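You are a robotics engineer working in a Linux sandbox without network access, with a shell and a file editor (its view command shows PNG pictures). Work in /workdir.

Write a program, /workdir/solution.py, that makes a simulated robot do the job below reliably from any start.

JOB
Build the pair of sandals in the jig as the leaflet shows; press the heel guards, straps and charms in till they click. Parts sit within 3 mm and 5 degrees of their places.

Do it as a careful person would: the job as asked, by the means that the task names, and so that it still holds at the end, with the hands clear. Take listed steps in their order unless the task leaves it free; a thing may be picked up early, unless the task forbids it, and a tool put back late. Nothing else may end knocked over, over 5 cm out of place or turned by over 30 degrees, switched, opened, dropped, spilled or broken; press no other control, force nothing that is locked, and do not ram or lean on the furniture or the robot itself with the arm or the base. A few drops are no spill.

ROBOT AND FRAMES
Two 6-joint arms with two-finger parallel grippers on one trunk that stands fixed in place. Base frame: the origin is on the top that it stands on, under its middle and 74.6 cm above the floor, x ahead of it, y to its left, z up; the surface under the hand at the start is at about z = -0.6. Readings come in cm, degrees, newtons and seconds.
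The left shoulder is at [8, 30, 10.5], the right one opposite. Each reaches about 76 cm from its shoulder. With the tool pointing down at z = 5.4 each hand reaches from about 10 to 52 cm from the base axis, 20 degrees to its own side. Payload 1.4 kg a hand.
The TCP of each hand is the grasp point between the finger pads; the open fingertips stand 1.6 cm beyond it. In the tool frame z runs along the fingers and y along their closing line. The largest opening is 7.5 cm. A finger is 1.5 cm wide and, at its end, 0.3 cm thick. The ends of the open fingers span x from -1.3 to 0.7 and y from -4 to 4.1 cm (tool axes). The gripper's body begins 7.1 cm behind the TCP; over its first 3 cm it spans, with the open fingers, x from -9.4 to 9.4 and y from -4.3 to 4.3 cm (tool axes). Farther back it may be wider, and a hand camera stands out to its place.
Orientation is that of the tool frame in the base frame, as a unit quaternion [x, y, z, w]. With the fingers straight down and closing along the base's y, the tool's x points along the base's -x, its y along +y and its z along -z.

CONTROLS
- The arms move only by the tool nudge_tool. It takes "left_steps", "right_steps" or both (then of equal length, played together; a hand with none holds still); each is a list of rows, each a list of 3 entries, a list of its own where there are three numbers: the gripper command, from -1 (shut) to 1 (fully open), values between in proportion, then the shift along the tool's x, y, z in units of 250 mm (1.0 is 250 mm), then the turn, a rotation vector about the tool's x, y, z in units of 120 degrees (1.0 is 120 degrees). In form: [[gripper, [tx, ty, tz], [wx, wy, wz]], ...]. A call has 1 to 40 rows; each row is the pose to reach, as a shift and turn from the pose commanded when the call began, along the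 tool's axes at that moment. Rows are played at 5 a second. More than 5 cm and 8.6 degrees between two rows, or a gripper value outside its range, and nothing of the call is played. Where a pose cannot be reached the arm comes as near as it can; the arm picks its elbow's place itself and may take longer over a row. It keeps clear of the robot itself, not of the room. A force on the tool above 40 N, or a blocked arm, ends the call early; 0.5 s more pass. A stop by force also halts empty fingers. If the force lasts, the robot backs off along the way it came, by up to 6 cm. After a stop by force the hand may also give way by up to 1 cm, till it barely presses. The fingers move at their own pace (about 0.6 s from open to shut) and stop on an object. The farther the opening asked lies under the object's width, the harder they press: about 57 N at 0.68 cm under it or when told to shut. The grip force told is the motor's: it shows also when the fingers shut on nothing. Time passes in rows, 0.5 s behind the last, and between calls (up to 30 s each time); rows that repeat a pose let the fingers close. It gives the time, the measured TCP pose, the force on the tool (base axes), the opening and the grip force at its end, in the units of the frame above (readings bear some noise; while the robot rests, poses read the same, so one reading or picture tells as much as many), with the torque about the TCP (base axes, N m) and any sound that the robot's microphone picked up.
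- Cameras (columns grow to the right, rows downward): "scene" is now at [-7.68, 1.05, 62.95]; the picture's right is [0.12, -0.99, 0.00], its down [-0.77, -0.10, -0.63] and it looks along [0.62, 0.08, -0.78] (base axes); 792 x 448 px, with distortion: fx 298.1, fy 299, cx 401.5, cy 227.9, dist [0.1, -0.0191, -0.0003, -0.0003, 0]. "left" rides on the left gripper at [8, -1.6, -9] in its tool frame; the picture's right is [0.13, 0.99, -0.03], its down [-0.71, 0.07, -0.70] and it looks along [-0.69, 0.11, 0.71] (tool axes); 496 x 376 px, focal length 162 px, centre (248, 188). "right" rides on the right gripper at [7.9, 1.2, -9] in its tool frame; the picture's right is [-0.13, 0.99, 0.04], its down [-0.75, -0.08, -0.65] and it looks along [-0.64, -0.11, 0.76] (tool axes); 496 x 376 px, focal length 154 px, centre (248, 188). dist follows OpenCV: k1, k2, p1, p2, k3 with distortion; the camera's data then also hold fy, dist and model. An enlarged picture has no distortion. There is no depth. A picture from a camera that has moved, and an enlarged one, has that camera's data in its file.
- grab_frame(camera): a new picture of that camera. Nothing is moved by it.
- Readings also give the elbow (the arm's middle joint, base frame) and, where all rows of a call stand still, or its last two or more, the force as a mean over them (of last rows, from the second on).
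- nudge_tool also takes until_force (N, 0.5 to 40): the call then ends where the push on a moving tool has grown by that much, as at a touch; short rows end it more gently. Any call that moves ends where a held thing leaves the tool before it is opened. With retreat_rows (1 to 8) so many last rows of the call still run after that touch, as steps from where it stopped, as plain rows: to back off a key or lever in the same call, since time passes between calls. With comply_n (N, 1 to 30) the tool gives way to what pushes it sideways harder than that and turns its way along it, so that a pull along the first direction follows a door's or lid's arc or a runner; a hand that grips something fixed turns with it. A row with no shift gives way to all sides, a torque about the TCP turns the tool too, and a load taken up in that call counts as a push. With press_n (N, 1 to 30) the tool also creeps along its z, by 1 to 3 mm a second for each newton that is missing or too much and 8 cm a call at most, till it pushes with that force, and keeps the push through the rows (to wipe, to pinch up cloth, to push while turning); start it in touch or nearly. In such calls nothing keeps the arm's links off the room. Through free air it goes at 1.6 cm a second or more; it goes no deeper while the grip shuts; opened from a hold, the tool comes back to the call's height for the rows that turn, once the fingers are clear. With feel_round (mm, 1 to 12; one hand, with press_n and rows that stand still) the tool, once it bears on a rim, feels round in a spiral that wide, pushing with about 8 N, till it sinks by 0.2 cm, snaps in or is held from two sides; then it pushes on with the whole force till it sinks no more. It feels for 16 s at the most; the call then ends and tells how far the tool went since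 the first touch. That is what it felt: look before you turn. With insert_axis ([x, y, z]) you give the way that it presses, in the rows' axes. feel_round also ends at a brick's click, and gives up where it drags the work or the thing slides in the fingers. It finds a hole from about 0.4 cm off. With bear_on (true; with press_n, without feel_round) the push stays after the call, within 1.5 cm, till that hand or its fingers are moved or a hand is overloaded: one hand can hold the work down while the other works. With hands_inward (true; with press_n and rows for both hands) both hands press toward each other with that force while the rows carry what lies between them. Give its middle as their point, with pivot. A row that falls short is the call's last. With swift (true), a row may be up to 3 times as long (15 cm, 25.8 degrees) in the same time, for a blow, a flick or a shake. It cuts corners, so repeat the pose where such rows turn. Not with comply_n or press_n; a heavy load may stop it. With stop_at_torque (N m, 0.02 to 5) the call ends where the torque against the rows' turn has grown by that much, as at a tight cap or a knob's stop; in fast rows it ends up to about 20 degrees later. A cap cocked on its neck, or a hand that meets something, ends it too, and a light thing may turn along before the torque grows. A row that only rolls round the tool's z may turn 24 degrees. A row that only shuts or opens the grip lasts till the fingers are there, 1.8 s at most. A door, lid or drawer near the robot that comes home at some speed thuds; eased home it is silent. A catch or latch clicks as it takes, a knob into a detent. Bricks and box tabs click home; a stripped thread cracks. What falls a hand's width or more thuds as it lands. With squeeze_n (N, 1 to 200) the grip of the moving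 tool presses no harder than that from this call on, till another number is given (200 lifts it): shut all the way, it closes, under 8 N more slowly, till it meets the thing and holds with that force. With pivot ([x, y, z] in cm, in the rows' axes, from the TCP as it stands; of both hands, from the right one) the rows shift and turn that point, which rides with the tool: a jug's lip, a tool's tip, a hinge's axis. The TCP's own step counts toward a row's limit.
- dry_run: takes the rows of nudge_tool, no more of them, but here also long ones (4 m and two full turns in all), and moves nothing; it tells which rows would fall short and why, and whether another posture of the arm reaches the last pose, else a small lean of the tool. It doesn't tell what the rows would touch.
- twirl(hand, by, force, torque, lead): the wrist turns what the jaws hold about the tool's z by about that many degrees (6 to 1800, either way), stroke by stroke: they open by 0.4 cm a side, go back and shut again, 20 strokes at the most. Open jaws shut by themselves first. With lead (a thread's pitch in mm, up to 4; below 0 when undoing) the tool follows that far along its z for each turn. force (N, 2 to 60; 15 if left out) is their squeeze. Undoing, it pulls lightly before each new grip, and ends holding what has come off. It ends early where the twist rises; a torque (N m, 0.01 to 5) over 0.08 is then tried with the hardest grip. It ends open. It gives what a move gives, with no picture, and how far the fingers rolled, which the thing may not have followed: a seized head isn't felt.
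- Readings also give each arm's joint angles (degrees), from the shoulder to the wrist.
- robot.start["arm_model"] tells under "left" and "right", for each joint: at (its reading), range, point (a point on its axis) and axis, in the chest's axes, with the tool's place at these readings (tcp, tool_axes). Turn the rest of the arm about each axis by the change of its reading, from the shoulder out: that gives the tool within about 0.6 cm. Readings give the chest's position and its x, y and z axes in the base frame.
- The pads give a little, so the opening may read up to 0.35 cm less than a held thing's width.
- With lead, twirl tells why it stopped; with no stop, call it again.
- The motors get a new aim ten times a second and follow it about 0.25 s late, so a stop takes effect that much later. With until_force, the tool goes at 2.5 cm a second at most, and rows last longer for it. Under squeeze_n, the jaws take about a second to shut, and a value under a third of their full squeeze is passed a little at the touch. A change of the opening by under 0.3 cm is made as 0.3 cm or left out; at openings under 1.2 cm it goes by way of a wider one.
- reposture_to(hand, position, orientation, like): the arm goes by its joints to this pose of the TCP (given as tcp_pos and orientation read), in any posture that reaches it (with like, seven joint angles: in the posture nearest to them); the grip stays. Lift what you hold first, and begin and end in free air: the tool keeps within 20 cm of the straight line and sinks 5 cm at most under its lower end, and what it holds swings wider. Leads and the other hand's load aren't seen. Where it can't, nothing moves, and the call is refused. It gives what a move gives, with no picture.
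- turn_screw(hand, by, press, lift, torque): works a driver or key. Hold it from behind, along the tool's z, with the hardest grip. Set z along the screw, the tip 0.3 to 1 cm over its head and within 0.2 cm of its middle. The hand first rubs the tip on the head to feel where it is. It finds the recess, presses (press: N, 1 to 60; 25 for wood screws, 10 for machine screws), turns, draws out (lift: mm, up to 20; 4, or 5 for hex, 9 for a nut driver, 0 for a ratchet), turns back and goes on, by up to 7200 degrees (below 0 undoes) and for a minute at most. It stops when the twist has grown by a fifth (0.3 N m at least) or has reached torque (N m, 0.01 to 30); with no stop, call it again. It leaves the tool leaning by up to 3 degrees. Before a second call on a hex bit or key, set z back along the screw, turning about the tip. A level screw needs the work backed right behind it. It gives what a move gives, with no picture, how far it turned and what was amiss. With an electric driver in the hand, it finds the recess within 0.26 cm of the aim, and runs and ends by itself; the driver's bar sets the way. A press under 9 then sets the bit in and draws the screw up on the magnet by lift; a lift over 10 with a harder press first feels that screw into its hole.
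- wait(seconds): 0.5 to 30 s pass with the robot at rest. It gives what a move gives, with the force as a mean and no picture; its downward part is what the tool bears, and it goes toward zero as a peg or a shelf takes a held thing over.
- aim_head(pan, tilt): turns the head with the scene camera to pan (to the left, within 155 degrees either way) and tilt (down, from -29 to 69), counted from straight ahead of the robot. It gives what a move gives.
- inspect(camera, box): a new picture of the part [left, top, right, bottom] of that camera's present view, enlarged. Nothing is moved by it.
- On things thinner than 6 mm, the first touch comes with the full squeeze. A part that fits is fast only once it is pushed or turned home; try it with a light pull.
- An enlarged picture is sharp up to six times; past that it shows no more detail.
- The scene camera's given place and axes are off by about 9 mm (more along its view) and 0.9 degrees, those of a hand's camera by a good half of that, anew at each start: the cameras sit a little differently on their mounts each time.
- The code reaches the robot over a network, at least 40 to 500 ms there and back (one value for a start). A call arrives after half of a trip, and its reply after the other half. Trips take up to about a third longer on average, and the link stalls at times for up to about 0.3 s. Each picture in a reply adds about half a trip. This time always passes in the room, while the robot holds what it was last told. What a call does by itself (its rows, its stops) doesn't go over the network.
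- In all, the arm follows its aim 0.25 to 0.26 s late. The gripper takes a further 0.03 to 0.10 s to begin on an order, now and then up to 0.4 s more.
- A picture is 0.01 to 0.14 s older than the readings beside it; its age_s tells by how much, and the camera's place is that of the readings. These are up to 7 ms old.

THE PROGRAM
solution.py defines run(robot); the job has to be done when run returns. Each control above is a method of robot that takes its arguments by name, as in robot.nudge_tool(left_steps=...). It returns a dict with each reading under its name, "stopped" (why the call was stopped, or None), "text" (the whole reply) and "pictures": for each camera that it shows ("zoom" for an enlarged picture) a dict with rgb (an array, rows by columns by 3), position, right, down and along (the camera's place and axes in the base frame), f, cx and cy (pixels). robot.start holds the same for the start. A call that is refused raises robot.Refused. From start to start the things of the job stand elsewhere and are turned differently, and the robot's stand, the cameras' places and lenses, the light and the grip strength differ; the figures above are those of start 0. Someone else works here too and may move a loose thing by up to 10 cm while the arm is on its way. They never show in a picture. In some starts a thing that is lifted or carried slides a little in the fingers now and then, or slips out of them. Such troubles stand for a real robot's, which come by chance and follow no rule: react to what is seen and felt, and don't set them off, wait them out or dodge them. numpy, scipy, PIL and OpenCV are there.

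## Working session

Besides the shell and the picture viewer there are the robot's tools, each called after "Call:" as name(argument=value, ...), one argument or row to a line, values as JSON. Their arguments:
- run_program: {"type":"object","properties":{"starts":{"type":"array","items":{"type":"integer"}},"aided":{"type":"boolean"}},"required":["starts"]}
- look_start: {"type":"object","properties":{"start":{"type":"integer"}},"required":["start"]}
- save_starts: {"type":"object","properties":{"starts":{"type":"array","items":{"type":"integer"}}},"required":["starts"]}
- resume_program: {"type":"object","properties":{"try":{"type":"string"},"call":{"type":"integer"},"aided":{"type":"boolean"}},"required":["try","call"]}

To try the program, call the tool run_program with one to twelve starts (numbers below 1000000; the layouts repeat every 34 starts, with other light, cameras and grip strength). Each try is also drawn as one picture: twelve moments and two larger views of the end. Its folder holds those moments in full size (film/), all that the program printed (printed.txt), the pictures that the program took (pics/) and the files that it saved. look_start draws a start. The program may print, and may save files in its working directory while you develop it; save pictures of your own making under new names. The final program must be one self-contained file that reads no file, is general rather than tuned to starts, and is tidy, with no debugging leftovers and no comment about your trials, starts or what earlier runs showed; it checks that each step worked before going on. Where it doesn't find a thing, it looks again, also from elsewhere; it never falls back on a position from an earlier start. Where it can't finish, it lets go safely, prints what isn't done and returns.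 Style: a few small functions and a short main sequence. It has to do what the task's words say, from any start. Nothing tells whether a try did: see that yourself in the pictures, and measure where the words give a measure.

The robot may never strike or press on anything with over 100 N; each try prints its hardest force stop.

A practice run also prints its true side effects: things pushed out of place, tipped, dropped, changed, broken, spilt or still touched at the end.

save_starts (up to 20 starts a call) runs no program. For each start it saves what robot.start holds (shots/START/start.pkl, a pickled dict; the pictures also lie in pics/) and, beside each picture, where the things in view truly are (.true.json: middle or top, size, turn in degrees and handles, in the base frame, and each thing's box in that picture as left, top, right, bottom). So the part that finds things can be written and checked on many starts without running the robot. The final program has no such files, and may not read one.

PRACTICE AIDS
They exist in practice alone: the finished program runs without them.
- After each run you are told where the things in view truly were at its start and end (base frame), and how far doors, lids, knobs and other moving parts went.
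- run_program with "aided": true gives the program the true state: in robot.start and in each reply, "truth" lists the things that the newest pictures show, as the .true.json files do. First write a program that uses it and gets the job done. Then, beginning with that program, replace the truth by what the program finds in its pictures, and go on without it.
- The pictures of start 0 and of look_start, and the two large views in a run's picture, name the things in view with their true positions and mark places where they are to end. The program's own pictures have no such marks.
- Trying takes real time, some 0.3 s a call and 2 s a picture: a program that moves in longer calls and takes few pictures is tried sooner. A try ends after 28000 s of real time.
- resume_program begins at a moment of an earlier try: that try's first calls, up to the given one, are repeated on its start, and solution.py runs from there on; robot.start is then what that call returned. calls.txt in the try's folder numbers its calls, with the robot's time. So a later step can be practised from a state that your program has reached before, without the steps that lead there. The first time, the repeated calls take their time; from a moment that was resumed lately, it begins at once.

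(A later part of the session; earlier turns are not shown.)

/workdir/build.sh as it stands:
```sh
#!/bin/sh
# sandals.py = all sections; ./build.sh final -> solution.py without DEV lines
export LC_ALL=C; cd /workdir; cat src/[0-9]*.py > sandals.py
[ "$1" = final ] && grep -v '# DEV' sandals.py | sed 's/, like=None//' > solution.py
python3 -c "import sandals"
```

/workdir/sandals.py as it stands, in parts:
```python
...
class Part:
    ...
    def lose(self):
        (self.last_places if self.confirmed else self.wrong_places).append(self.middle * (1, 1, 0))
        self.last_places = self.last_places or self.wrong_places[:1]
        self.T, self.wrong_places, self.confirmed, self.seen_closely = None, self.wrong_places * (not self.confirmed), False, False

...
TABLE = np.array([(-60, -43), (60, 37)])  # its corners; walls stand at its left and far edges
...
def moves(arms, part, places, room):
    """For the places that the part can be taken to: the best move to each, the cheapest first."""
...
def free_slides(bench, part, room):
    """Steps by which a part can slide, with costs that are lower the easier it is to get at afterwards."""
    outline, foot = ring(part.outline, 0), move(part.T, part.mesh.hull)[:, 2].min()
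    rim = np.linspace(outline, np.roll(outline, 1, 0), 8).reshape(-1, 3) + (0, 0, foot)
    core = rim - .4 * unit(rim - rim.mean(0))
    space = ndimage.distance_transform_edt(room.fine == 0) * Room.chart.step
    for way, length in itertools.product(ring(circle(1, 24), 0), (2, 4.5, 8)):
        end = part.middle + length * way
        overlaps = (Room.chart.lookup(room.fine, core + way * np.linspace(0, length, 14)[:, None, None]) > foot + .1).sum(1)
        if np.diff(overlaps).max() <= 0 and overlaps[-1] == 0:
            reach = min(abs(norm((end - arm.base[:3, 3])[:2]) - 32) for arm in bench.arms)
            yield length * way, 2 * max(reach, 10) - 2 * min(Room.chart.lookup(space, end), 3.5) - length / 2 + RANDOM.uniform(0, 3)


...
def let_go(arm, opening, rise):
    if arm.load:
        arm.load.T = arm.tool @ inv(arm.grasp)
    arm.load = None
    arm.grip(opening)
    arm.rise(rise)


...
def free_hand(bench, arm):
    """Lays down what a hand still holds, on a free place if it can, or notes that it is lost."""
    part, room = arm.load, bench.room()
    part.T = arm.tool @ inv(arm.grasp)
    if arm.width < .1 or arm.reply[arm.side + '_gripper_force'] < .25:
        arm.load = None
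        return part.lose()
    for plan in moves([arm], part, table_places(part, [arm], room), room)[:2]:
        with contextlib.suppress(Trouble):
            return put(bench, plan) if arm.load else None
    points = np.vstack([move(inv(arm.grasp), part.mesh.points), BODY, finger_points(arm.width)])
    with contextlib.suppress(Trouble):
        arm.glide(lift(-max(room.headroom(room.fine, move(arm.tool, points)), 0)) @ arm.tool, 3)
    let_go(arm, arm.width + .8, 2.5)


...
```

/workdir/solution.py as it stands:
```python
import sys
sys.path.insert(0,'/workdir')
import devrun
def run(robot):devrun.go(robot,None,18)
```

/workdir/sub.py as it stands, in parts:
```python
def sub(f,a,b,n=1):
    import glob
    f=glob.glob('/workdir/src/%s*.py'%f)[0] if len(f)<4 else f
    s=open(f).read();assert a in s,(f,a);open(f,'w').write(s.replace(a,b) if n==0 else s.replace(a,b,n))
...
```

```bash
cd /workdir && cat devrun.py sub.py; cat src/3_*.py
```

```text
"""dev wrapper: counts calls, pickles checkpoints; RESUME=(folder,call) continues from one"""
import re,pickle,sys,traceback,time
import sandals
from sandals import *
class Counted:
    def __init__(s,robot):s.r=robot;s.start=robot.start;s.Refused=robot.Refused
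    def __getattr__(s,n):
        f=getattr(s.r,n)
        def g(**k):
            COUNT[1]+=1
            r=f(**k);COUNT[2]=r.get('time_s',COUNT[2])
            if n in('nudge_tool','wait'):
                odd=[l for l in r['text'].split('\n') if not re.match(r'(left|right)(_tcp|_orien|_contact|_torque|_grip|_joint|_elbow|_mean| joints allow)|chest|head pan|time_s|stops so far',l)]
                if odd:log('   TEXT',' | '.join(odd)[:200])
            return r
        return g
def save(bench):
    R=bench.robot;bench.robot=None;keepers=[(a.robot,a.reply) for a in bench.arms]
    for a in bench.arms:a.robot=None;a.reply={k:v for k,v in a.reply.items() if k!='pictures'}
    M=[(p,p.mesh) for p in [bench.rack]+bench.parts]
    for p,m in M:p.mesh=None
    import gzip
    with gzip.open('ck%04d.pkl'%COUNT[1],'wb',1) as f:pickle.dump(bench,f)
    for p,m in M:p.mesh=m
    bench.robot=R
    for a in bench.arms:a.robot=R
def loadck(folder,call):
    import gzip;f='/workdir/runs/%s/ck%04d.pkl'%(folder,call)
    try:bench=pickle.load(gzip.open(f))
    except gzip.BadGzipFile:bench=pickle.load(open(f,'rb'))
    rack,parts=make_parts()
    for p,n in zip([bench.rack]+bench.parts,[rack]+parts):
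        p.mesh,p.seat,p.entry,p.rests=n.mesh,n.seat,n.entry,n.rests
        for k,v in n.__dict__.items():p.__dict__.setdefault(k,v)
    return bench
def reach(b,p):
    examine(b,p)
    if any(len(ways_to_take(a,p,b.room(p)).pose) for a in b.arms):p.ok=True
    else:set_aside(b,p)
def go(robot,resume=None,last=18,then=None):
    robot=Counted(robot);t0=time.time()
    if resume:
        bench=loadck(*resume);bench.robot=robot;COUNT[1]=resume[1]
        for a in bench.arms:a.robot=robot;a.clicked=False
    else:
        bench=Bench(robot);bench.prepare()
    todo=list(bench.parts[:last] if isinstance(last,int) else bench.parts if last=='reach' else [bench.parts[i] for i in last]);spent=Counter();skip=set();now=None;dumped=resume
    while 1:
        lost=[p for p in bench.parts if p not in skip and (p.T is None or p.kind=='charm' and not p.confirmed)]
        if not lost and not dumped:
            dumped=1;pickle.dump((bench.stand,{p.name:p.T for p in [bench.rack]+bench.parts},bench.clutter.astype('f2')),open('layout.pkl','wb'))
            if last=='reach':todo=[p for p in todo if p not in skip and not any(len(ways_to_take(a,p,bench.room(p)).pose) for a in bench.arms)]
        left=[p for p in todo if p not in skip and (not hasattr(p,'ok') if last=='reach' else not p.placed and p.host.placed and not any(o in skip and o.host is p.host and o.T is not None and bench.jig.distance_to([o.middle])<0 for o in bench.parts))]
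        if not left:break
        step,part=(examine,lost[0]) if lost else (reach if last=='reach' else advance,left[0])
        if part is not now and (not lost or part.T is None):now=part;log('==',part.name,'real %.0f cpu %.0f'%(time.time()-t0,time.process_time()))
        if spent[part]>(130 if last=='reach' else 330):skip.add(part);log('GAVE UP');continue
        if step is not examine:save(bench)
        c=COUNT[1]
        try:attempt(bench,step,part)
        except Exception:log('CRASH',traceback.format_exc());spent[part]+=100
        spent[part]+=max(COUNT[1]-c,12)
    log('ALL DONE');save(bench)
    for a in bench.arms:park(a,bench.room())
def sub(f,a,b,n=1):
    import glob
    f=glob.glob('/workdir/src/%s*.py'%f)[0] if len(f)<4 else f
    s=open(f).read();assert a in s,(f,a);open(f,'w').write(s.replace(a,b) if n==0 else s.replace(a,b,n))
def between(f,a,b,new):
    import glob
    f=glob.glob('/workdir/src/%s*.py'%f)[0]
    s=open(f).read();i=s.index(a);j=s.index(b,i+1) if b else len(s);open(f,'w').write(s[:i]+new+s[j:])


# ------------------------------------------------------------------ fitting shapes to pictures

def camera_pose(picture):
    u, _, v = np.linalg.svd(np.array([picture['right'], picture['down'], picture['along']], float).T)
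    return pose(picture['position'], u @ v)


class View:
    """A picture with the pose of its camera, and how light grey looks to that camera."""

    def __init__(self, picture, T, white=np.full(3, 150.)):
        self.rgb, self.T, self.white, self.blurs = picture['rgb'], T, white, {}
        self.focal = np.array([picture['f'], picture.get('fy') or picture['f']])
        self.centre = np.array([picture['cx'], picture['cy']]) - .5
        self.lens = np.zeros(2) if picture.get('dist') is None else picture['dist'][:2]
        self.size = np.array(self.rgb.shape[1::-1])

    def pixels(self, seen):
        """Pixels of points that are given in the camera's frame."""
        ray = seen[..., :2] / np.maximum(seen[..., 2:], 1e-3)
        if any(self.lens):
            r2 = np.minimum((ray * ray).sum(-1, keepdims=True), 3)
            ray = ray * (1 + self.lens[0] * r2 + self.lens[1] * r2 * r2)
        return ray * self.focal + self.centre

    def project(self, points):
        return self.pixels(move(inv(self.T), points))

    def shows(self, pixels, border=0):
        return ((pixels >= border) & (pixels <= self.size - 1 - border)).all(-1)

    def cropped(self, point, size):
        left, top, right, bottom = zoom_box(self, point, size, 20)
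        part = copy.copy(self)
        part.rgb, part.centre, part.blurs = self.rgb[top:bottom, left:right], self.centre - (left, top), {}
        part.size = np.array(part.rgb.shape[1::-1])
        return part

    def blurred(self, scale):
        if scale not in self.blurs:
            self.blurs[scale] = cv2.GaussianBlur(self.rgb.astype('f'), (0, 0), .7 * scale)
        return self.blurs[scale]


def zoom_box(view, point, size, least):
    """The pixels that hold the ball of this size around the point."""
    seen = move(inv(view.T), point)
    half = np.maximum(least, view.focal[0] * size / 2 * np.hypot(seen[:2], seen[2]) / max(seen[2], 3) ** 2)
    half = np.minimum(half, view.size / 2)
    middle = np.clip(view.project(point), half, view.size - half)
    return np.r_[middle - half, middle + half].round().astype(int).tolist()


def hidden(points, triangles):
    """Which points lie behind the back faces among the triangles, seen from the origin."""
    volume = np.linalg.det(triangles)
    triangles, volume = triangles[volume > 1e-9], volume[volume > 1e-9].astype('f')
    a, b, c = (points.astype('f') @ np.cross(triangles[:, i - 1], triangles[:, i]).T.astype('f') for i in range(3))
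    nearer = (1 - .04 / norm(points, axis=1)).astype('f')[:, None]
    return ((a >= 0) & (b >= 0) & (c >= 0) & ((a + b + c) * nearer > volume)).any(1)


Edges = namedtuple('Edges', 'index pixels normals outline weight')


def edges(mesh, T, view, blockers=None):
    """The edge samples in sight; on the outline, their normals point outward."""
    C = inv(view.T) @ T
    sight = unit(inv(C)[:3, 3] - mesh.points)
    front1, front2 = (mesh.face1 * sight).sum(1), (mesh.face2 * sight).sum(1)
    outline = (front1 * front2 < 0) & mesh.convex
    crease = mesh.sharp & (front1 > .05) & (front2 > .05)
    seen = move(C, mesh.points)
    pixels = view.pixels(seen)
    i = np.flatnonzero((outline | crease) & (mesh.weight > 0) & (seen[:, 2] > 2) & view.shows(pixels, 3))
    triangles = move(C, mesh.tri)
    if blockers is not None:
        triangles = np.r_[triangles, move(inv(view.T), blockers)]
    i = i[~hidden(seen[i], triangles)]
    along = view.pixels(seen[i] + .01 * mesh.along[i] @ C[:3, :3].T) - pixels[i]
    length = np.minimum(1, 100 * norm(along, axis=1) * seen[i, 2] / view.focal[0])
    normals = unit(along)[:, ::-1] * (-1, 1) * np.where(front1[i] > 0, 1, -1)[:, None]
    return Edges(i, pixels[i], normals, outline[i], length * mesh.weight[i])


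def scan(view, found, scale):
    """Offsets (pixels) and strengths of the picture's edges across each sample."""
    steps = np.arange(-9, 10) * scale
    across, along = found.normals[:, None, None], found.normals[:, None, None, ::-1] * (1, -1)
    grid = found.pixels[:, None, None] + across * steps[:, None, None] + along * scale * np.linspace([-3], [3], 5)
    colours = cv2.remap(view.blurred(scale), grid.astype('f').reshape(len(grid), -1, 2), None, cv2.INTER_LINEAR,
                        borderMode=cv2.BORDER_REPLICATE).reshape(len(grid), -1, 5, 3).mean(2)
    change = colours[:, 2:] - colours[:, :-2]
    contrast = np.sqrt((change.mean(2) ** 2 + 3 * change.var(2)) / (colours[:, 1:-1].mean(2) + 15))
    a, b, c = contrast[:, :-2], contrast[:, 1:-1], contrast[:, 2:]
    peak = (b > a) & (b >= c)
    offsets = steps[2:-2] + scale * peak * (c - a) / np.maximum(2 * (2 * b - a - c), 1e-6)
    return offsets, peak * b * b / (b * b + .08 + .3 / scale ** 2)


def match_edges(mesh, T, view, found, offsets, strengths, width):
    """For each sample: how its pixel follows the pose, the miss to its likeliest edge, and that edge's worth."""
    points = move(T, mesh.points[found.index])
    seen = move(inv(view.T), points)
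    pixels, normals = view.pixels(seen), found.normals
    misses = offsets - ((pixels - found.pixels) * normals).sum(1)[:, None]
    worths = strengths * np.exp(-.5 * (misses / width) ** 2)
    best = np.arange(len(points)), worths.argmax(1)
    slope = np.c_[normals * view.focal, -(normals * (pixels - view.centre)).sum(1)] / seen[:, 2:] @ view.T[:3, :3].T
    slopes = np.c_[slope, np.radians(np.cross(points - T[:3, 3], slope))]
    return np.c_[slopes, misses[best], worths[best], found.weight]


def fit(mesh, guess, views, spread, blockers=None, scales=(4, 2, 1, 1), axes=np.eye(3), start=None):
    """The pose near the guess at which the shape's edges lie on those in the views, and the share that do."""
    T = guess if start is None else start
    prior = np.kron(np.eye(2), axes.T) / np.array(spread)[:, None]
    prior = prior.T @ prior
    for scale in scales:
        scans = [(view, edges(mesh, T, view, blockers)) for view in views]
        scans = [(view, found, *scan(view, found, scale)) for view, found in scans if len(found.index) > 5]
        if not scans:
            return T, 0.
        for width in scale * np.array([3, 2.2, 1.6, 1.2, .9, .7]):
            rows = np.vstack([match_edges(mesh, T, *s, width) for s in scans])
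            slopes, (miss, worth, weight) = rows[:, :6], rows[:, 6:].T
            trusted = slopes.T * weight * worth / (worth + .15) / (4 * width * width)
            T = nudged(T, np.linalg.solve(prior + trusted @ slopes, trusted @ miss - prior @ gap(guess, T)))
    return T, weight @ worth / weight.sum()


def edge_field(image):
    """Each pixel's edge strength (0 to 1) and the doubled angle of its gradient, as a complex number."""
    image = image.astype('f')
    grey = image.mean(2, keepdims=True)
    image = grey + 1.7 * (image - grey)
    slope = (cv2.Sobel(image, -1, 1, 0) + 1j * cv2.Sobel(image, -1, 0, 1)) / 4
    field = (slope * slope).mean(2) / (grey[..., 0] + 15)
    return field / (abs(field) + 1)


# Hue (degrees), its tolerance and the range of saturation, after white balance
COLOURS = {'blue': (-153, 20, .3, 9), 'pink': (-15, 16, .25, .8), 'cream': (53, 14, .27, .62), 'orange': (32, 13, .5, 9),
           'teal': (178, 18, .3, 9), 'yellow': (53, 12, .58, 9), 'green': (105, 28, .3, 9), 'red': (4, 19, .5, 9),
           'purple': (-88, 25, .22, 9), 'white': (0, 999, -1, .09), 'dark': (0, 999, -1, .25)}


def chroma(balanced):
    """Colour as a complex number: its angle is the hue, its length the saturation."""
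    red, green, blue = np.moveaxis(np.log(balanced + .03), -1, 0)
    return red - (green + blue) / 2 + .866j * (green - blue)


def tint(balanced, colour):
    """How much each pixel looks like this colour, from 0 to 1."""
    hue, tolerance, least, most = COLOURS[colour]
    c = chroma(balanced)
    off = np.degrees(np.angle(c * np.exp(-1j * np.radians(hue)).astype('F')))
    inside = np.minimum(abs(c) - least, most - abs(c)) / .1 + .5
    level = balanced.max(-1)
    bright = {'white': level - .45, 'dark': np.minimum(.62 - level, 9 * level)}.get(colour, level - .08) / .15
    return (np.exp(-(off / tolerance) ** 4) * inside.clip(0, 1) * bright.clip(0, 1)).astype('f')


def evidence(image, white, colour, border):
    """Maps of how well an outline (16 directions) or a crease (8) would lie on each pixel."""
    image = cv2.GaussianBlur(image.astype('f'), (0, 0), .6)
    field, shade = edge_field(image), tint(image / white.astype('f'), colour)
    ways = np.exp(2j * np.pi * np.arange(16) / 16).astype('F')
    creases = [abs(field) * ((field / (abs(field) + 1e-6) / way ** 2).real.clip(0, 1)) ** 2 for way in ways[:8]]
    outlines = []
    for k, way in enumerate(ways):
        inside, outside = (ndimage.shift(shade, (step * way.imag, step * way.real), order=1) for step in (1.8, -1.8))
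        outlines.append(creases[k % 8] + np.maximum(inside * (1 - outside), .6 * (colour == 'white') * creases[k % 8]) - .6)
    maps = [cv2.GaussianBlur(m.astype('f'), (0, 0), .8) for m in outlines + [.6 * (c - .2) for c in creases]]
    return np.pad(maps, ((0, 0), (border, border), (border, border)))


def search(mesh, poses, view, reach, colour, blockers=None, detail=50):
    """Slides each pose across the view, by up to `reach` cm, to where it matches best: scores and poses."""
    depth = move(inv(view.T), move(poses[0], mesh.middle))[2]
    scale = min(1., detail * depth / (mesh.size * view.focal[0]))
    per_cm = scale * view.focal[0] / depth
    r = int(reach * per_cm) + 1
    small = cv2.resize(view.rgb, None, fx=scale, fy=scale, interpolation=cv2.INTER_AREA)
    windows = np.lib.stride_tricks.sliding_window_view(evidence(small, view.white, colour, r + 1), (2 * r + 1,) * 2, (1, 2))
    scores, slid = [], []
    for T in poses:
        found = edges(mesh, T, view, blockers)
        x, y = ((found.pixels + .5) * scale + .5).round().astype(int).T
        way = np.round(np.arctan2(*found.normals.T[::-1]) * 8 / np.pi).astype(int)
        rays = np.c_[(found.pixels + 2 * found.normals / scale - view.centre) / view.focal, np.ones(len(x))]
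        rim = found.outline & ~hidden(999 * rays, move(inv(view.T) @ T, mesh.tri))
        total = np.tensordot(found.weight.astype('f'), windows[np.where(rim, way % 16, 16 + way % 8), y, x], 1)
        dy, dx = np.unravel_index(total.argmax(), total.shape)
        scores.append(total.max() * mesh.step / (3 * mesh.size))
        slid.append(pose(view.T[:3, :2] @ (dx - r, dy - r) / per_cm) @ T)
    return np.array(scores), np.array(slid)


def best_pose(part, poses, view, reach, spread, tries=4, blockers=None):
    """The best fit among the poses that match best when slid across the view: its score, pose and share of edges."""
    scores, slid = search(part.mesh, poses, view, reach, part.colour, blockers)
    pixel = part.mesh.size * view.focal[0] / norm(slid[0, :3, 3] - view.T[:3, 3]) / 50
    scales = np.maximum(1, np.array([1.5, 1, .6, .3]) * pixel)
    fits = [fit(part.mesh, slid[i], [view], spread, blockers, scales) for i in np.argsort(-scores)[:tries]]
    fitted = np.array([T for T, _ in fits])
    scores = (search(part.mesh, fitted, view, 0, part.colour, blockers)[0] + [share for _, share in fits]) / 2
    return scores.max(), *fits[scores.argmax()]
```

```bash
cd /workdir && cat > e.py <<'E'
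from sub import *
sub('8_',"""        if np.diff(overlaps).max() <= 0 and overlaps[-1] == 0:
""","""        to_edge = [np.min([rim[:, :2] + step - TABLE[0], TABLE[1] - rim[:, :2] - step]) for step in (0, length * way[:2])]
        if np.diff(overlaps).max() <= 0 and overlaps[-1] == 0 and to_edge[1] > min(to_edge[0], 5):
""")
sub('9_',"""        return part.lose()
    for plan in moves([arm]""","""        return part.lose()
    if arm.clicked:
        part.clicked = True
        return let_go(arm, arm.width + .8, 2.5)
    for plan in moves([arm]""")
E
python3 e.py && ./build.sh && ./S 18 && cp -r src src_050 && rm -rf src_046 src_047 && du -sh runs && df -h . | tail -1
```

```text
13G	runs
/dev/vda        252G   15G   67G  18% /
```

Call:
run_program(
  starts=[212,213,215,216,217,218,219,221,222,223,224,227],
)

```text
start 212: the program ran to its end; ended at 4487 s after 1908 calls; force stops 0; side effects: none; picture: runs/051_start212/film.png
truly, at the start (base frame, cm): left-foot sandal sole middle [22.4, -30.5, 0.7], turned 135.0 degrees; round heel cushion middle [15.5, 31.9, 0.1], turned -112.0 degrees; square toe cushion middle [44.9, 35.6, 0.1], turned -55.0 degrees; left-foot footbed middle [18.7, 1.1, 0.1], turned -117.0 degrees; right-foot sandal sole middle [40.1, 60.1, 0.7], turned 119.0 degrees; round heel cushion middle [19.2, 21.3, 0.1], turned 69.0 degrees; square toe cushion middle [21.4, 14.7, 0.1], turned 76.0 degrees; right-foot footbed middle [22.4, 49.1, 0.1], turned 130.0 degrees; orange heel guard middle [23.1, 9.7, 0.7], turned 17.0 degrees; orange sandal strap middle [40.6, 49.0, 2.0], turned -16.0 degrees; yellow star charm middle [37.3, 0.9, 0.4], turned -57.0 degrees; blue ball charm middle [45.6, -9.5, 0.4], turned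 124.0 degrees; white cloud charm middle [53.6, -1.3, 0.2], turned -40.0 degrees; teal heel guard middle [20.1, 37.7, 0.7], turned -113.0 degrees; teal sandal strap middle [63.6, 13.2, 2.0], turned -75.0 degrees; purple flower charm middle [37.1, 23.6, 0.8], turned -68.0 degrees
truly, at the end (base frame, cm): left-foot sandal sole middle [39.4, 21.3, 1.1], turned -98.0 degrees; square toe cushion middle [41.0, 11.0, 1.3], turned -99.0 degrees; left-foot footbed middle [39.5, 21.3, 2.1], turned -98.0 degrees; right-foot sandal sole middle [37.8, 11.4, 1.1], turned -99.0 degrees; right-foot footbed middle [38.0, 11.4, 2.1], turned -99.0 degrees; orange heel guard middle [25.5, -3.7, 0.7], turned -93.0 degrees; orange sandal strap middle [42.4, 20.9, 3.2], turned -98.0 degrees; yellow star charm middle [44.3, 20.6, 5.6], turned 49.0 degrees; blue ball charm middle [42.4, 20.9, 5.6], turned 26.0 degrees; white cloud charm middle [37.3, -22.9, 0.2], turned -70.0 degrees; teal heel guard middle [35.3, 36.9, 0.7], turned 104.0 degrees; teal sandal strap middle [40.8, 10.9, 3.2], turned -99.0 degrees; purple flower charm middle [42.7, 10.6, 5.6], turned -170.0 degrees; red heart charm middle [40.8, 10.9, 5.6], turned -96.0 degrees; green diamond charm middle [38.9, 11.2, 5.6], turned -99.0 degrees

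start 213: the program ran to its end; ended at 4332 s after 1916 calls; force stops 1, the hardest at 40 N; side effects: none; picture: runs/051_start213/film.png
truly, at the start (base frame, cm): left-foot sandal sole middle [55.0, -31.1, 0.1], turned 17.0 degrees; round heel cushion middle [17.7, 13.9, -0.6], turned -138.0 degrees; square toe cushion middle [20.5, -1.0, -0.6], turned 65.0 degrees; left-foot footbed middle [13.6, 46.0, -0.5], turned 169.0 degrees; right-foot sandal sole middle [31.0, 36.7, 0.1], turned -87.0 degrees; round heel cushion middle [43.3, -22.3, -0.6], turned 76.0 degrees; square toe cushion middle [14.6, 30.7, -0.6], turned 31.0 degrees; right-foot footbed middle [23.1, -20.5, -0.5], turned -113.0 degrees; orange heel guard middle [60.6, 7.4, 0.1], turned 147.0 degrees; orange sandal strap middle [39.1, 29.7, 1.3], turned -164.0 degrees; yellow star charm middle [26.6, -6.0, -0.3], turned 94.0 degrees; blue ball charm middle [38.1, 4.9, 0.1], turned 149.0 degrees; white cloud charm middle [47.7, 17.2, -0.4], turned -130.0 degrees; teal heel guard middle [59.5, -11.3, 0.1], turned 14.0 degrees; teal sandal strap middle [20.5, -37.0, 1.3], turned 93.0 degrees; red heart charm middle [61.5, -5.0, -0.2], turned -64.0 degrees
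truly, at the end (base frame, cm): left-foot sandal sole middle [36.1, 14.5, 0.5], turned -78.0 degrees; left-foot footbed middle [36.2, 14.4, 1.5], turned -78.0 degrees; right-foot sandal sole middle [38.2, 4.6, 0.5], turned -79.0 degrees; right-foot footbed middle [38.3, 4.7, 1.5], turned -79.0 degrees; orange heel guard middle [38.7, -25.6, 0.1], turned -71.0 degrees; orange sandal strap middle [39.1, 15.0, 2.6], turned -78.0 degrees; yellow star charm middle [40.9, 15.5, 5.0], turned 69.0 degrees; blue ball charm middle [39.1, 15.0, 5.0], turned 82.0 degrees; white cloud charm middle [37.3, 14.7, 5.0], turned -78.0 degrees; teal heel guard middle [35.7, -16.2, 0.1], turned 78.0 degrees; teal sandal strap middle [41.2, 5.2, 2.6], turned -78.0 degrees; purple flower charm middle [43.0, 5.6, 5.0], turned 67.0 degrees; red heart charm middle [41.1, 5.2, 5.0], turned -76.0 degrees; green diamond charm middle [39.3, 4.8, 5.0], turned -167.0 degrees

start 215: the program ran to its end; ended at 4145 s after 1794 calls; force stops 0; side effects: none; picture: runs/051_start215/film.png
truly, at the start (base frame, cm): left-foot sandal sole middle [23.8, -26.5, 0.3], turned -165.0 degrees; round heel cushion middle [22.6, 21.4, -0.4], turned 46.0 degrees; square toe cushion middle [40.9, 34.1, -0.4], turned -26.0 degrees; left-foot footbed middle [36.1, 49.4, -0.3], turned -81.0 degrees; right-foot sandal sole middle [41.8, 62.0, 0.3], turned 85.0 degrees; round heel cushion middle [20.1, 4.2, -0.4], turned 12.0 degrees; square toe cushion middle [18.2, 25.1, -0.4], turned 176.0 degrees; right-foot footbed middle [34.5, -11.9, -0.3], turned 0.0 degrees; orange heel guard middle [22.6, 38.1, 0.3], turned 20.0 degrees; orange sandal strap middle [55.8, 32.4, 1.5],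 turned 31.0 degrees; yellow star charm middle [65.4, 7.2, -0.1], turned 85.0 degrees; blue ball charm middle [54.8, 25.6, -0.1], turned -77.0 degrees; white cloud charm middle [25.4, 30.5, -0.2], turned 95.0 degrees; teal heel guard middle [62.0, 3.2, 0.3], turned 102.0 degrees; teal sandal strap middle [47.1, -11.7, 1.5], turned -162.0 degrees; purple flower charm middle [46.3, 10.4, 0.3], turned -11.0 degrees
truly, at the end (base frame, cm): left-foot sandal sole middle [42.6, 21.3, 0.7], turned -102.0 degrees; square toe cushion middle [45.8, 20.6, 0.8], turned -101.0 degrees; left-foot footbed middle [42.7, 21.2, 1.7], turned -102.0 degrees; right-foot sandal sole middle [40.5, 11.5, 0.7], turned -103.0 degrees; right-foot footbed middle [40.6, 11.5, 1.7], turned -103.0 degrees; orange heel guard middle [35.1, 40.8, 0.3], turned -95.0 degrees; orange sandal strap middle [45.5, 20.6, 2.8], turned -103.0 degrees; yellow star charm middle [47.4, 20.1, 5.2], turned -174.0 degrees; blue ball charm middle [45.5, 20.6, 5.2], turned 155.0 degrees; white cloud charm middle [43.8, 21.0, 5.2], turned -101.0 degrees; teal heel guard middle [19.5, -0.9, 0.3], turned -109.0 degrees; teal sandal strap middle [43.4, 10.9, 2.8], turned -103.0 degrees; purple flower charm middle [45.3, 10.4, 5.2], turned -170.0 degrees; red heart charm middle [43.4, 10.9, 5.2], turned -100.0 degrees; green diamond charm middle [41.6, 11.3, 5.2], turned 77.0 degrees

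start 216: the program ran to its end; ended at 3562 s after 1475 calls; force stops 0; side effects: none; picture: runs/051_start216/film.png
truly, at the start (base frame, cm): left-foot sandal sole middle [28.8, -40.9, 0.7], turned -141.0 degrees; round heel cushion middle [28.5, 23.0, 0.0], turned -136.0 degrees; square toe cushion middle [22.0, 52.5, 0.0], turned -118.0 degrees; left-foot footbed middle [30.5, 31.7, 0.1], turned -83.0 degrees; right-foot sandal sole middle [35.9, 39.8, 0.7], turned -90.0 degrees; round heel cushion middle [60.8, 0.7, 0.0], turned -154.0 degrees; square toe cushion middle [13.6, 1.4, 0.0], turned -151.0 degrees; right-foot footbed middle [27.6, -22.8, 0.1], turned -46.0 degrees; orange heel guard middle [60.8, 8.1, 0.7], turned 174.0 degrees; orange sandal strap middle [42.8, 20.2, 1.9], turned 66.0 degrees; yellow star charm middle [20.6, -2.9, 0.3], turned -5.0 degrees; blue ball charm middle [35.5, -0.9, 0.7], turned -11.0 degrees; white cloud charm middle [31.7, -20.7, 1.1], turned 102.0 degrees; teal heel guard middle [57.0, -22.4, 0.7], turned -76.0 degrees; teal sandal strap middle [51.7, -14.8, 1.9], turned -125.0 degrees; purple flower charm middle [37.2, 14.6, 0.3], turned 87.0 degrees
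truly, at the end (base frame, cm): left-foot sandal sole middle [35.2, 7.4, 1.1], turned -91.0 degrees; left-foot footbed middle [35.2, 7.4, 2.1], turned -91.0 degrees; right-foot sandal sole middle [35.2, -2.6, 1.1], turned -91.0 degrees; round heel cushion middle [29.8, 7.4, 1.2], turned -161.0 degrees; right-foot footbed middle [35.1, -2.5, 2.1], turned -91.0 degrees; orange heel guard middle [37.4, 39.5, 0.7], turned -97.0 degrees; orange sandal strap middle [38.2, 7.3, 3.2], turned -91.0 degrees; yellow star charm middle [40.1, 7.3, 5.6], turned -17.0 degrees; blue ball charm middle [38.2, 7.3, 5.6], turned -10.0 degrees; white cloud charm middle [36.3, 7.3, 5.6], turned -92.0 degrees; teal heel guard middle [34.2, -21.4, 0.7], turned 36.0 degrees; teal sandal strap middle [38.2, -2.6, 3.2], turned -91.0 degrees; purple flower charm middle [40.0, -2.6, 5.6], turned 53.0 degrees; red heart charm middle [38.2, -2.6, 5.6], turned -85.0 degrees; green diamond charm middle [36.3, -2.6, 5.6], turned -91.0 degrees

start 217: the program ran to its end; ended at 3765 s after 1735 calls; force stops 2, the hardest at 51 N; side effects: none; picture: runs/051_start217/film.png
truly, at the start (base frame, cm): left-foot sandal sole middle [21.7, -11.1, 0.2], turned 72.0 degrees; round heel cushion middle [14.7, 22.4, -0.5], turned 13.0 degrees; square toe cushion middle [30.0, -2.2, -0.5], turned -127.0 degrees; left-foot footbed middle [21.7, 50.5, -0.4], turned -88.0 degrees; right-foot sandal sole middle [26.1, 67.8, 0.2], turned -157.0 degrees; round heel cushion middle [16.1, 32.8, -0.5], turned 33.0 degrees; right-foot footbed middle [40.7, -5.8, -0.4], turned -85.0 degrees; orange heel guard middle [13.7, 9.9, 0.2], turned -93.0 degrees; orange sandal strap middle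 [26.4, -25.5, 1.4], turned -175.0 degrees; yellow star charm middle [40.7, 8.7, -0.2], turned 36.0 degrees; blue ball charm middle [57.7, 22.5, -0.2], turned 24.0 degrees; white cloud charm middle [18.8, 49.8, 0.6], turned 130.0 degrees; teal heel guard middle [12.4, 43.5, 0.2], turned 72.0 degrees; teal sandal strap middle [40.8, 43.2, 1.4], turned -128.0 degrees; purple flower charm middle [31.2, 44.9, -0.2], turned -29.0 degrees; red heart charm middle [36.2, 18.4, 0.2], turned 146.0 degrees
truly, at the end (base frame, cm): left-foot sandal sole middle [33.9, 28.1, 0.6], turned -89.0 degrees; left-foot footbed middle [34.0, 28.0, 1.6], turned -90.0 degrees; right-foot sandal sole middle [33.9, 17.9, 0.6], turned -90.0 degrees; right-foot footbed middle [34.0, 17.9, 1.6], turned -89.0 degrees; orange heel guard middle [31.0, -8.7, 0.2], turned 113.0 degrees; orange sandal strap middle [36.9, 28.0, 2.7], turned -89.0 degrees; yellow star charm middle [38.8, 28.1, 5.1], turned -16.0 degrees; blue ball charm middle [36.9, 28.0, 5.1], turned 56.0 degrees; white cloud charm middle [36.6, -20.9, -0.3], turned -30.0 degrees; teal sandal strap middle [36.9, 17.9, 2.7], turned -90.0 degrees; purple flower charm middle [38.9, 17.9, 5.1], turned -17.0 degrees; red heart charm middle [36.9, 17.9, 5.1], turned -87.0 degrees; green diamond charm middle [35.0, 17.9, 5.1], turned 95.0 degrees

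start 218: the program ran to its end; ended at 3424 s after 1623 calls; force stops 0; side effects: none; picture: runs/051_start218/film.png
truly, at the start (base frame, cm): left-foot sandal sole middle [32.1, 30.1, 0.5], turned 100.0 degrees; round heel cushion middle [8.9, 2.0, -0.2], turned 120.0 degrees; square toe cushion middle [31.4, 42.4, -0.2], turned -12.0 degrees; left-foot footbed middle [23.2, -26.1, -0.1], turned -38.0 degrees; right-foot sandal sole middle [29.8, -46.9, 0.5], turned -72.0 degrees; round heel cushion middle [49.3, -38.9, -0.2], turned 143.0 degrees; square toe cushion middle [40.1, -34.3, -0.2], turned 129.0 degrees; right-foot footbed middle [19.8, 18.2, -0.1], turned -92.0 degrees; orange heel guard middle [60.2, -16.9, 0.5], turned 67.0 degrees; orange sandal strap middle [39.0, 18.3, 1.8], turned -7.0 degrees; yellow star charm middle [43.0, -21.4, 0.2], turned 14.0 degrees; blue ball charm middle [47.5, -21.1, 0.2], turned -3.0 degrees; white cloud charm middle [20.0, 2.3, 0.0], turned 102.0 degrees; teal heel guard middle [44.2, 9.8, 0.5], turned -145.0 degrees; teal sandal strap middle [52.3, -29.7, 1.8], turned 126.0 degrees; purple flower charm middle [13.1, -1.7, 0.2], turned -66.0 degrees
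truly, at the end (base frame, cm): left-foot sandal sole middle [36.8, -1.4, 0.9], turned -87.0 degrees; square toe cushion middle [40.6, -11.4, 1.0], turned -88.0 degrees; left-foot footbed middle [37.0, -1.5, 1.9], turned -87.0 degrees; right-foot sandal sole middle [37.4, -11.5, 0.9], turned -88.0 degrees; right-foot footbed middle [37.3, -11.4, 1.9], turned -87.0 degrees; orange heel guard middle [33.4, -40.3, 0.5], turned 86.0 degrees; orange sandal strap middle [39.8, -1.3, 3.0], turned -87.0 degrees; yellow star charm middle [41.7, -1.1, 5.4], turned -13.0 degrees; blue ball charm middle [39.8, -1.3, 5.4], turned -157.0 degrees; white cloud charm middle [38.0, -1.4, 5.4], turned -88.0 degrees; teal heel guard middle [37.7, 35.1, 0.5], turned -34.0 degrees; teal sandal strap middle [40.4, -11.3, 3.0], turned -88.0 degrees; purple flower charm middle [42.3, -11.2, 5.4], turned -161.0 degrees; red heart charm middle [40.3, -11.3, 5.4], turned -85.0 degrees; green diamond charm middle [38.5, -11.4, 5.4], turned 93.0 degrees
  r = _umath_linalg.det(a, signature=signature)

start 219: the program ran to its end; ended at 5561 s after 2610 calls; force stops 1, the hardest at 62 N; side effects: none; picture: runs/051_start219/film.png
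truly, at the start (base frame, cm): left-foot sandal sole middle [34.7, -25.9, 0.1], turned -109.0 degrees; round heel cushion middle [14.3, 24.5, -0.5], turned -36.0 degrees; square toe cushion middle [20.5, 19.8, -0.5], turned 90.0 degrees; left-foot footbed middle [25.0, 38.0, -0.5], turned 9.0 degrees; right-foot sandal sole middle [44.5, 58.2, 0.1], turned -132.0 degrees; round heel cushion middle [21.2, -38.8, -0.5], turned 72.0 degrees; square toe cushion middle [55.5, -4.0, -0.5], turned 105.0 degrees; right-foot footbed middle [32.4, -15.1, -0.5], turned -110.0 degrees; orange heel guard middle [9.4, 15.1, 0.2], turned -18.0 degrees; orange sandal strap middle [45.8, -20.8, 1.4], turned -123.0 degrees; yellow star charm middle [57.9, 16.8, -0.2], turned -19.0 degrees; blue ball charm middle [59.5, 11.8, -0.2], turned -40.0 degrees; white cloud charm middle [57.3, 5.6, -0.4], turned -69.0 degrees; teal heel guard middle [32.5, 29.2, 0.2], turned 86.0 degrees; teal sandal strap middle [47.5, 28.0, 1.4], turned -169.0 degrees; purple flower charm middle [49.2, -7.8, -0.2], turned -109.0 degrees
truly, at the end (base frame, cm): left-foot sandal sole middle [39.8, 42.6, 0.1], turned -79.0 degrees; left-foot footbed middle [39.9, 42.5, 1.1], turned -78.0 degrees; right-foot sandal sole middle [35.5, 6.7, 0.5], turned -96.0 degrees; square toe cushion middle [38.8, 6.4, 0.7], turned -95.0 degrees; right-foot footbed middle [35.6, 6.7, 1.5], turned -96.0 degrees; orange heel guard middle [33.0, 41.2, 1.7], turned -81.0 degrees; orange sandal strap middle [42.8, 43.1, 2.4], turned -79.0 degrees; yellow star charm middle [27.0, 54.3, -0.2], turned -173.0 degrees; blue ball charm middle [39.9, 38.5, -0.1], turned -173.0 degrees; white cloud charm middle [41.3, 34.0, -0.2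], turned 174.0 degrees; teal heel guard middle [32.0, -13.2, 0.1], turned -72.0 degrees; teal sandal strap middle [38.5, 6.4, 2.6], turned -96.0 degrees; purple flower charm middle [22.1, -5.3, -0.2], turned 132.0 degrees; red heart charm middle [37.3, -23.8, -0.4], turned -144.0 degrees; green diamond charm middle [36.6, -38.0, -0.2], turned 178.0 degrees

start 221: the program ran to its end; ended at 3071 s after 1475 calls; force stops 0; side effects: none; picture: runs/051_start221/film.png
truly, at the start (base frame, cm): left-foot sandal sole middle [22.6, -36.3, 0.8], turned 43.0 degrees; round heel cushion middle [57.5, 40.0, 0.1], turned 2.0 degrees; square toe cushion middle [51.7, 18.1, 0.1], turned 49.0 degrees; left-foot footbed middle [22.0, 30.5, 0.2], turned -32.0 degrees; right-foot sandal sole middle [31.5, 49.1, 0.8], turned -69.0 degrees; round heel cushion middle [59.1, -0.8, 0.1], turned -86.0 degrees; square toe cushion middle [48.1, -15.6, 0.1], turned -151.0 degrees; right-foot footbed middle [14.7, -4.4, 0.2], turned 150.0 degrees; orange heel guard middle [33.2, 29.6, 0.8], turned 93.0 degrees; orange sandal strap middle [43.2, 26.4, 2.0], turned 150.0 degrees; yellow star charm middle [26.9, -4.3, 0.5], turned -25.0 degrees; blue ball charm middle [38.6, 31.0, 0.4], turned -15.0 degrees; white cloud charm middle [54.1, 36.1, 0.3], turned -35.0 degrees; teal heel guard middle [18.3, 16.8, 0.8], turned -73.0 degrees; teal sandal strap middle [50.3, -24.4, 2.0], turned 156.0 degrees; purple flower charm middle [39.6, -2.0, 0.9], turned -9.0 degrees
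truly, at the end (base frame, cm): left-foot sandal sole middle [39.4, 10.6, 1.2], turned -102.0 degrees; round heel cushion middle [34.1, 11.7, 1.3], turned 173.0 degrees; square toe cushion middle [40.4, 0.2, 1.3], turned -102.0 degrees; left-foot footbed middle [39.6, 10.6, 2.2], turned -102.0 degrees; right-foot sandal sole middle [37.2, 0.8, 1.2], turned -102.0 degrees; round heel cushion middle [32.0, 2.0, 1.3], turned -83.0 degrees; right-foot footbed middle [37.4, 0.8, 2.2], turned -102.0 degrees; orange heel guard middle [33.6, 44.6, 0.8], turned -156.0 degrees; orange sandal strap middle [42.3, 10.0, 3.3], turned -102.0 degrees; yellow star charm middle [44.3, 9.6, 5.7], turned -101.0 degrees; blue ball charm middle [42.3, 10.0, 5.7], turned 36.0 degrees; white cloud charm middle [40.6, 10.3, 5.7], turned -102.0 degrees; teal heel guard middle [36.0, -35.8, 0.8], turned 84.0 degrees; teal sandal strap middle [40.2, 0.2, 3.3], turned -102.0 degrees; purple flower charm middle [42.1, -0.1, 5.7], turned -32.0 degrees; red heart charm middle [40.2, 0.2, 5.7], turned -99.0 degrees

start 222: the program ran to its end; ended at 5739 s after 2601 calls; force stops 1, the hardest at 48 N; side effects: none; picture: runs/051_start222/film.png
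truly, at the start (base frame, cm): left-foot sandal sole middle [15.8, -48.2, 0.7], turned -100.0 degrees; round heel cushion middle [7.3, -5.9, 0.1], turned -110.0 degrees; square toe cushion middle [14.7, 7.1, 0.1], turned 100.0 degrees; left-foot footbed middle [35.2, 25.1, 0.1], turned -109.0 degrees; right-foot sandal sole middle [38.0, 38.8, 0.7], turned 90.0 degrees; round heel cushion middle [36.6, -34.8, 0.1], turned 72.0 degrees; square toe cushion middle [49.6, -16.0, 0.1], turned -25.0 degrees; right-foot footbed middle [23.8, -28.5, 0.1], turned -123.0 degrees; orange heel guard middle [15.5, -3.9, 0.7], turned -108.0 degrees; orange sandal strap middle [53.8, -0.1, 2.0], turned -81.0 degrees; yellow star charm middle [31.5, -10.4, 0.8], turned -100.0 degrees; blue ball charm middle [18.1, 3.3, 0.4], turned -44.0 degrees; white cloud charm middle [35.1, -18.9, 0.2], turned -53.0 degrees; teal heel guard middle [-2.5, -26.9, 0.7], turned -22.0 degrees; teal sandal strap middle [39.4, -27.1, 2.0], turned -158.0 degrees; purple flower charm middle [47.2, -20.5, 0.4], turned 92.0 degrees
truly, at the end (base frame, cm): left-foot sandal sole middle [32.0, 1.2, 1.1], turned -100.0 degrees; left-foot footbed middle [32.1, 1.1, 2.1], turned -99.0 degrees; right-foot sandal sole middle [35.5, -23.5, 0.7], turned -128.0 degrees; right-foot footbed middle [35.7, -23.5, 1.7], turned -128.0 degrees; orange heel guard middle [35.7, 28.6, 0.7], turned 88.0 degrees; orange sandal strap middle [35.0, 0.6, 3.2], turned -100.0 degrees; yellow star charm middle [36.9, 0.2, 5.6], turned -170.0 degrees; blue ball charm middle [35.0, 0.6, 5.6], turned -79.0 degrees; white cloud charm middle [33.2, 0.9, 5.6], turned -101.0 degrees; teal heel guard middle [-2.3, -28.9, 0.7],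 turned 2.0 degrees; teal sandal strap middle [37.9, -25.3, 2.8], turned -127.0 degrees; purple flower charm middle [34.1, -9.3, 0.8], turned 81.0 degrees; red heart charm middle [48.6, -25.3, 0.2], turned -63.0 degrees; green diamond charm middle [36.4, -24.1, 5.2], turned -8.0 degrees

start 223: the program ran to its end; ended at 3524 s after 1762 calls; force stops 0; side effects: none; picture: runs/051_start223/film.png
truly, at the start (base frame, cm): left-foot sandal sole middle [26.8, 44.8, 0.6], turned -62.0 degrees; square toe cushion middle [24.1, 24.9, -0.1], turned -91.0 degrees; left-foot footbed middle [20.7, -18.9, 0.0], turned 102.0 degrees; right-foot sandal sole middle [33.5, -37.6, 0.6], turned 173.0 degrees; round heel cushion middle [18.2, -11.0, -0.1], turned 117.0 degrees; square toe cushion middle [21.6, 0.4, -0.1], turned -131.0 degrees; right-foot footbed middle [33.0, 54.9, 0.0], turned 92.0 degrees; orange heel guard middle [16.9, 21.3, 0.6], turned -95.0 degrees; orange sandal strap middle [41.7, 29.4, 1.8], turned -88.0 degrees; yellow star charm middle [48.4, -11.0, 0.2], turned 11.0 degrees; blue ball charm middle [29.3, 23.0, 0.2], turned 89.0 degrees; white cloud charm middle [35.8, -15.6, 0.1], turned -135.0 degrees; teal heel guard middle [62.7, 10.3, 0.6], turned 136.0 degrees; teal sandal strap middle [13.5, 1.0, 1.8], turned 66.0 degrees; purple flower charm middle [54.3, 9.8, 0.2], turned 98.0 degrees; red heart charm middle [36.1, 14.6, 0.6], turned 37.0 degrees
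truly, at the end (base frame, cm): left-foot sandal sole middle [35.5, 12.5, 1.0], turned -86.0 degrees; left-foot footbed middle [35.7, 12.5, 2.0], turned -86.0 degrees; right-foot sandal sole middle [36.2, 2.4, 1.0], turned -87.0 degrees; right-foot footbed middle [36.4, 2.4, 2.0], turned -87.0 degrees; orange heel guard middle [32.8, 50.0, 0.6], turned 57.0 degrees; orange sandal strap middle [38.5, 12.7, 3.0], turned -86.0 degrees; yellow star charm middle [40.4, 12.9, 5.5], turned -14.0 degrees; blue ball charm middle [38.5, 12.7, 5.5], turned -137.0 degrees; white cloud charm middle [36.7, 12.6, 5.5], turned -87.0 degrees; teal heel guard middle [38.2, -30.6, 0.6], turned 87.0 degrees; teal sandal strap middle [39.2, 2.6, 3.0], turned -87.0 degrees; purple flower charm middle [41.1, 2.7, 5.5], turned -15.0 degrees; red heart charm middle [39.2, 2.6, 5.5], turned -84.0 degrees; green diamond charm middle [37.3, 2.5, 5.5], turned -2.0 degrees

start 224: the program ran to its end; ended at 3661 s after 1650 calls; force stops 0; side effects: none; picture: runs/051_start224/film.png
truly, at the start (base frame, cm): left-foot sandal sole middle [40.9, 61.3, 1.0], turned -171.0 degrees; round heel cushion middle [36.8, -16.4, 0.3], turned -126.0 degrees; square toe cushion middle [15.1, 22.5, 0.3], turned 119.0 degrees; left-foot footbed middle [49.6, 56.7, 0.4], turned 175.0 degrees; right-foot sandal sole middle [18.4, -19.2, 1.0], turned 168.0 degrees; round heel cushion middle [25.8, 42.4, 0.3], turned -131.0 degrees; square toe cushion middle [48.7, -0.3, 0.3], turned -1.0 degrees; right-foot footbed middle [37.0, 0.8, 0.4], turned -102.0 degrees; orange heel guard middle [39.6, 37.8, 1.0], turned 33.0 degrees; orange sandal strap middle [17.3, 8.9, 2.3],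 turned 168.0 degrees; yellow star charm middle [35.8, 2.1, 1.6], turned -75.0 degrees; blue ball charm middle [50.7, 37.5, 0.7], turned 138.0 degrees; white cloud charm middle [45.4, 38.5, 0.5], turned 71.0 degrees; teal heel guard middle [63.6, 11.8, 1.0], turned -78.0 degrees; teal sandal strap middle [12.9, 46.3, 2.3], turned -174.0 degrees; purple flower charm middle [20.8, 27.8, 0.7], turned 163.0 degrees
truly, at the end (base frame, cm): left-foot sandal sole middle [37.5, 27.6, 1.4], turned -95.0 degrees; left-foot footbed middle [37.6, 27.6, 2.4], turned -94.0 degrees; right-foot sandal sole middle [36.6, 17.6, 1.4], turned -95.0 degrees; round heel cushion middle [32.1, 28.1, 1.5], turned -128.0 degrees; square toe cushion middle [39.9, 17.3, 1.5], turned -95.0 degrees; right-foot footbed middle [36.9, 17.6, 2.4], turned -95.0 degrees; orange heel guard middle [25.1, -6.1, 1.0], turned 61.0 degrees; orange sandal strap middle [40.5, 27.3, 3.5], turned -95.0 degrees; yellow star charm middle [42.4, 27.1, 5.9], turned -94.0 degrees; blue ball charm middle [40.5, 27.3, 5.9], turned 148.0 degrees; white cloud charm middle [44.9, 47.8, 0.5], turned -161.0 degrees; teal heel guard middle [36.5, -21.9, 1.0], turned 108.0 degrees; teal sandal strap middle [39.6, 17.4, 3.5], turned -95.0 degrees; purple flower charm middle [41.6, 17.2, 5.9], turned -96.0 degrees; red heart charm middle [39.6, 17.4, 5.9], turned -91.0 degrees; green diamond charm middle [37.8, 17.5, 5.9], turned -6.0 degrees

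start 227: the program crashed; ended at 186 s after 84 calls; force stops 0; side effects: none; picture: runs/051_start227/film.png
truly, at the start (base frame, cm): left-foot sandal sole middle [32.2, 58.0, 0.6], turned 70.0 degrees; round heel cushion middle [17.8, 27.1, 0.0], turned -86.0 degrees; square toe cushion middle [11.4, 23.4, 0.0], turned -175.0 degrees; left-foot footbed middle [29.3, 47.8, 0.0], turned -71.0 degrees; right-foot sandal sole middle [24.7, -23.6, 0.6], turned 112.0 degrees; round heel cushion middle [14.6, 6.9, 0.0], turned -176.0 degrees; square toe cushion middle [17.3, 12.0, 0.0], turned 166.0 degrees; right-foot footbed middle [36.7, -11.0, 0.0], turned 90.0 degrees; orange heel guard middle [19.4, 67.5, 0.7], turned -25.0 degrees; orange sandal strap middle [20.5, 38.4, 1.9], turned 45.0 degrees; yellow star charm middle [53.0, 23.4, 0.3], turned -80.0 degrees; white cloud charm middle [35.6, 43.2, 0.1], turned -144.0 degrees; teal heel guard middle [58.8, 16.1, 0.7], turned 135.0 degrees; teal sandal strap middle [30.5, 2.5, 1.9], turned 121.0 degrees; purple flower charm middle [18.1, 32.9, 0.3], turned -6.0 degrees; red heart charm middle [10.6, 7.7, 0.3], turned -111.0 degrees
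truly, at the end (base frame, cm): left-foot sandal sole middle [32.2, 58.0, 0.6], turned 70.0 degrees; round heel cushion middle [17.8, 27.1, 0.0], turned -86.0 degrees; square toe cushion middle [11.4, 23.4, 0.0], turned -175.0 degrees; left-foot footbed middle [29.3, 47.8, 0.0], turned -71.0 degrees; right-foot sandal sole middle [24.7, -23.6, 0.6], turned 112.0 degrees; round heel cushion middle [14.6, 6.9, 0.0], turned -176.0 degrees; square toe cushion middle [17.3, 12.0, 0.0], turned 166.0 degrees; right-foot footbed middle [36.7, -11.0, 0.0], turned 90.0 degrees; orange heel guard middle [19.4, 67.5, 0.7], turned -25.0 degrees; orange sandal strap middle [14.2, 45.9, 1.9], turned 46.0 degrees; yellow star charm middle [53.0, 23.4, 0.3], turned -80.0 degrees; blue ball charm middle [12.3, 39.0, 0.3], turned 72.0 degrees; white cloud charm middle [35.6, 43.2, 0.1], turned -144.0 degrees; teal heel guard middle [58.8, 16.1, 0.7], turned 135.0 degrees; teal sandal strap middle [30.5, 2.5, 1.9], turned 121.0 degrees; purple flower charm middle [18.1, 32.9, 0.3], turned -6.0 degrees
Traceback (most recent call last):
  File "solution.py", line 4, in run
    def run(robot):devrun.go(robot,None,18)
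                   ~~~~~~~~~^^^^^^^^^^^^^^^
  File "/workdir/devrun.py", line 46, in go
    bench=Bench(robot);bench.prepare()
                       ~~~~~~~~~~~~~^^
  File "/workdir/sandals.py", line 1546, in prepare
    self.survey(20)
    ~~~~~~~~~~~^^^^
  File "/workdir/sandals.py", line 1488, in survey
    park(arm, self.room(), 0, bow)
    ~~~~^^^^^^^^^^^^^^^^^^^^^^^^^^
  File "/workdir/sandals.py", line 1250, in park
    return travel(arm, q, room) if abs(arm.q - q).max() > 5 else None
           ~~~~~~^^^^^^^^^^^^^^
  File "/workdir/sandals.py", line 1240, in travel
    arm.play(np.vstack([path[1:], path[-1:]]))
    ~~~~~~~~^^^^^^^^^^^^^^^^^^^^^^^^^^^^^^^^^^
  File "/workdir/sandals.py", line 808, in play
    raise Trouble(why)
sandals.Trouble: the arm fell short
```

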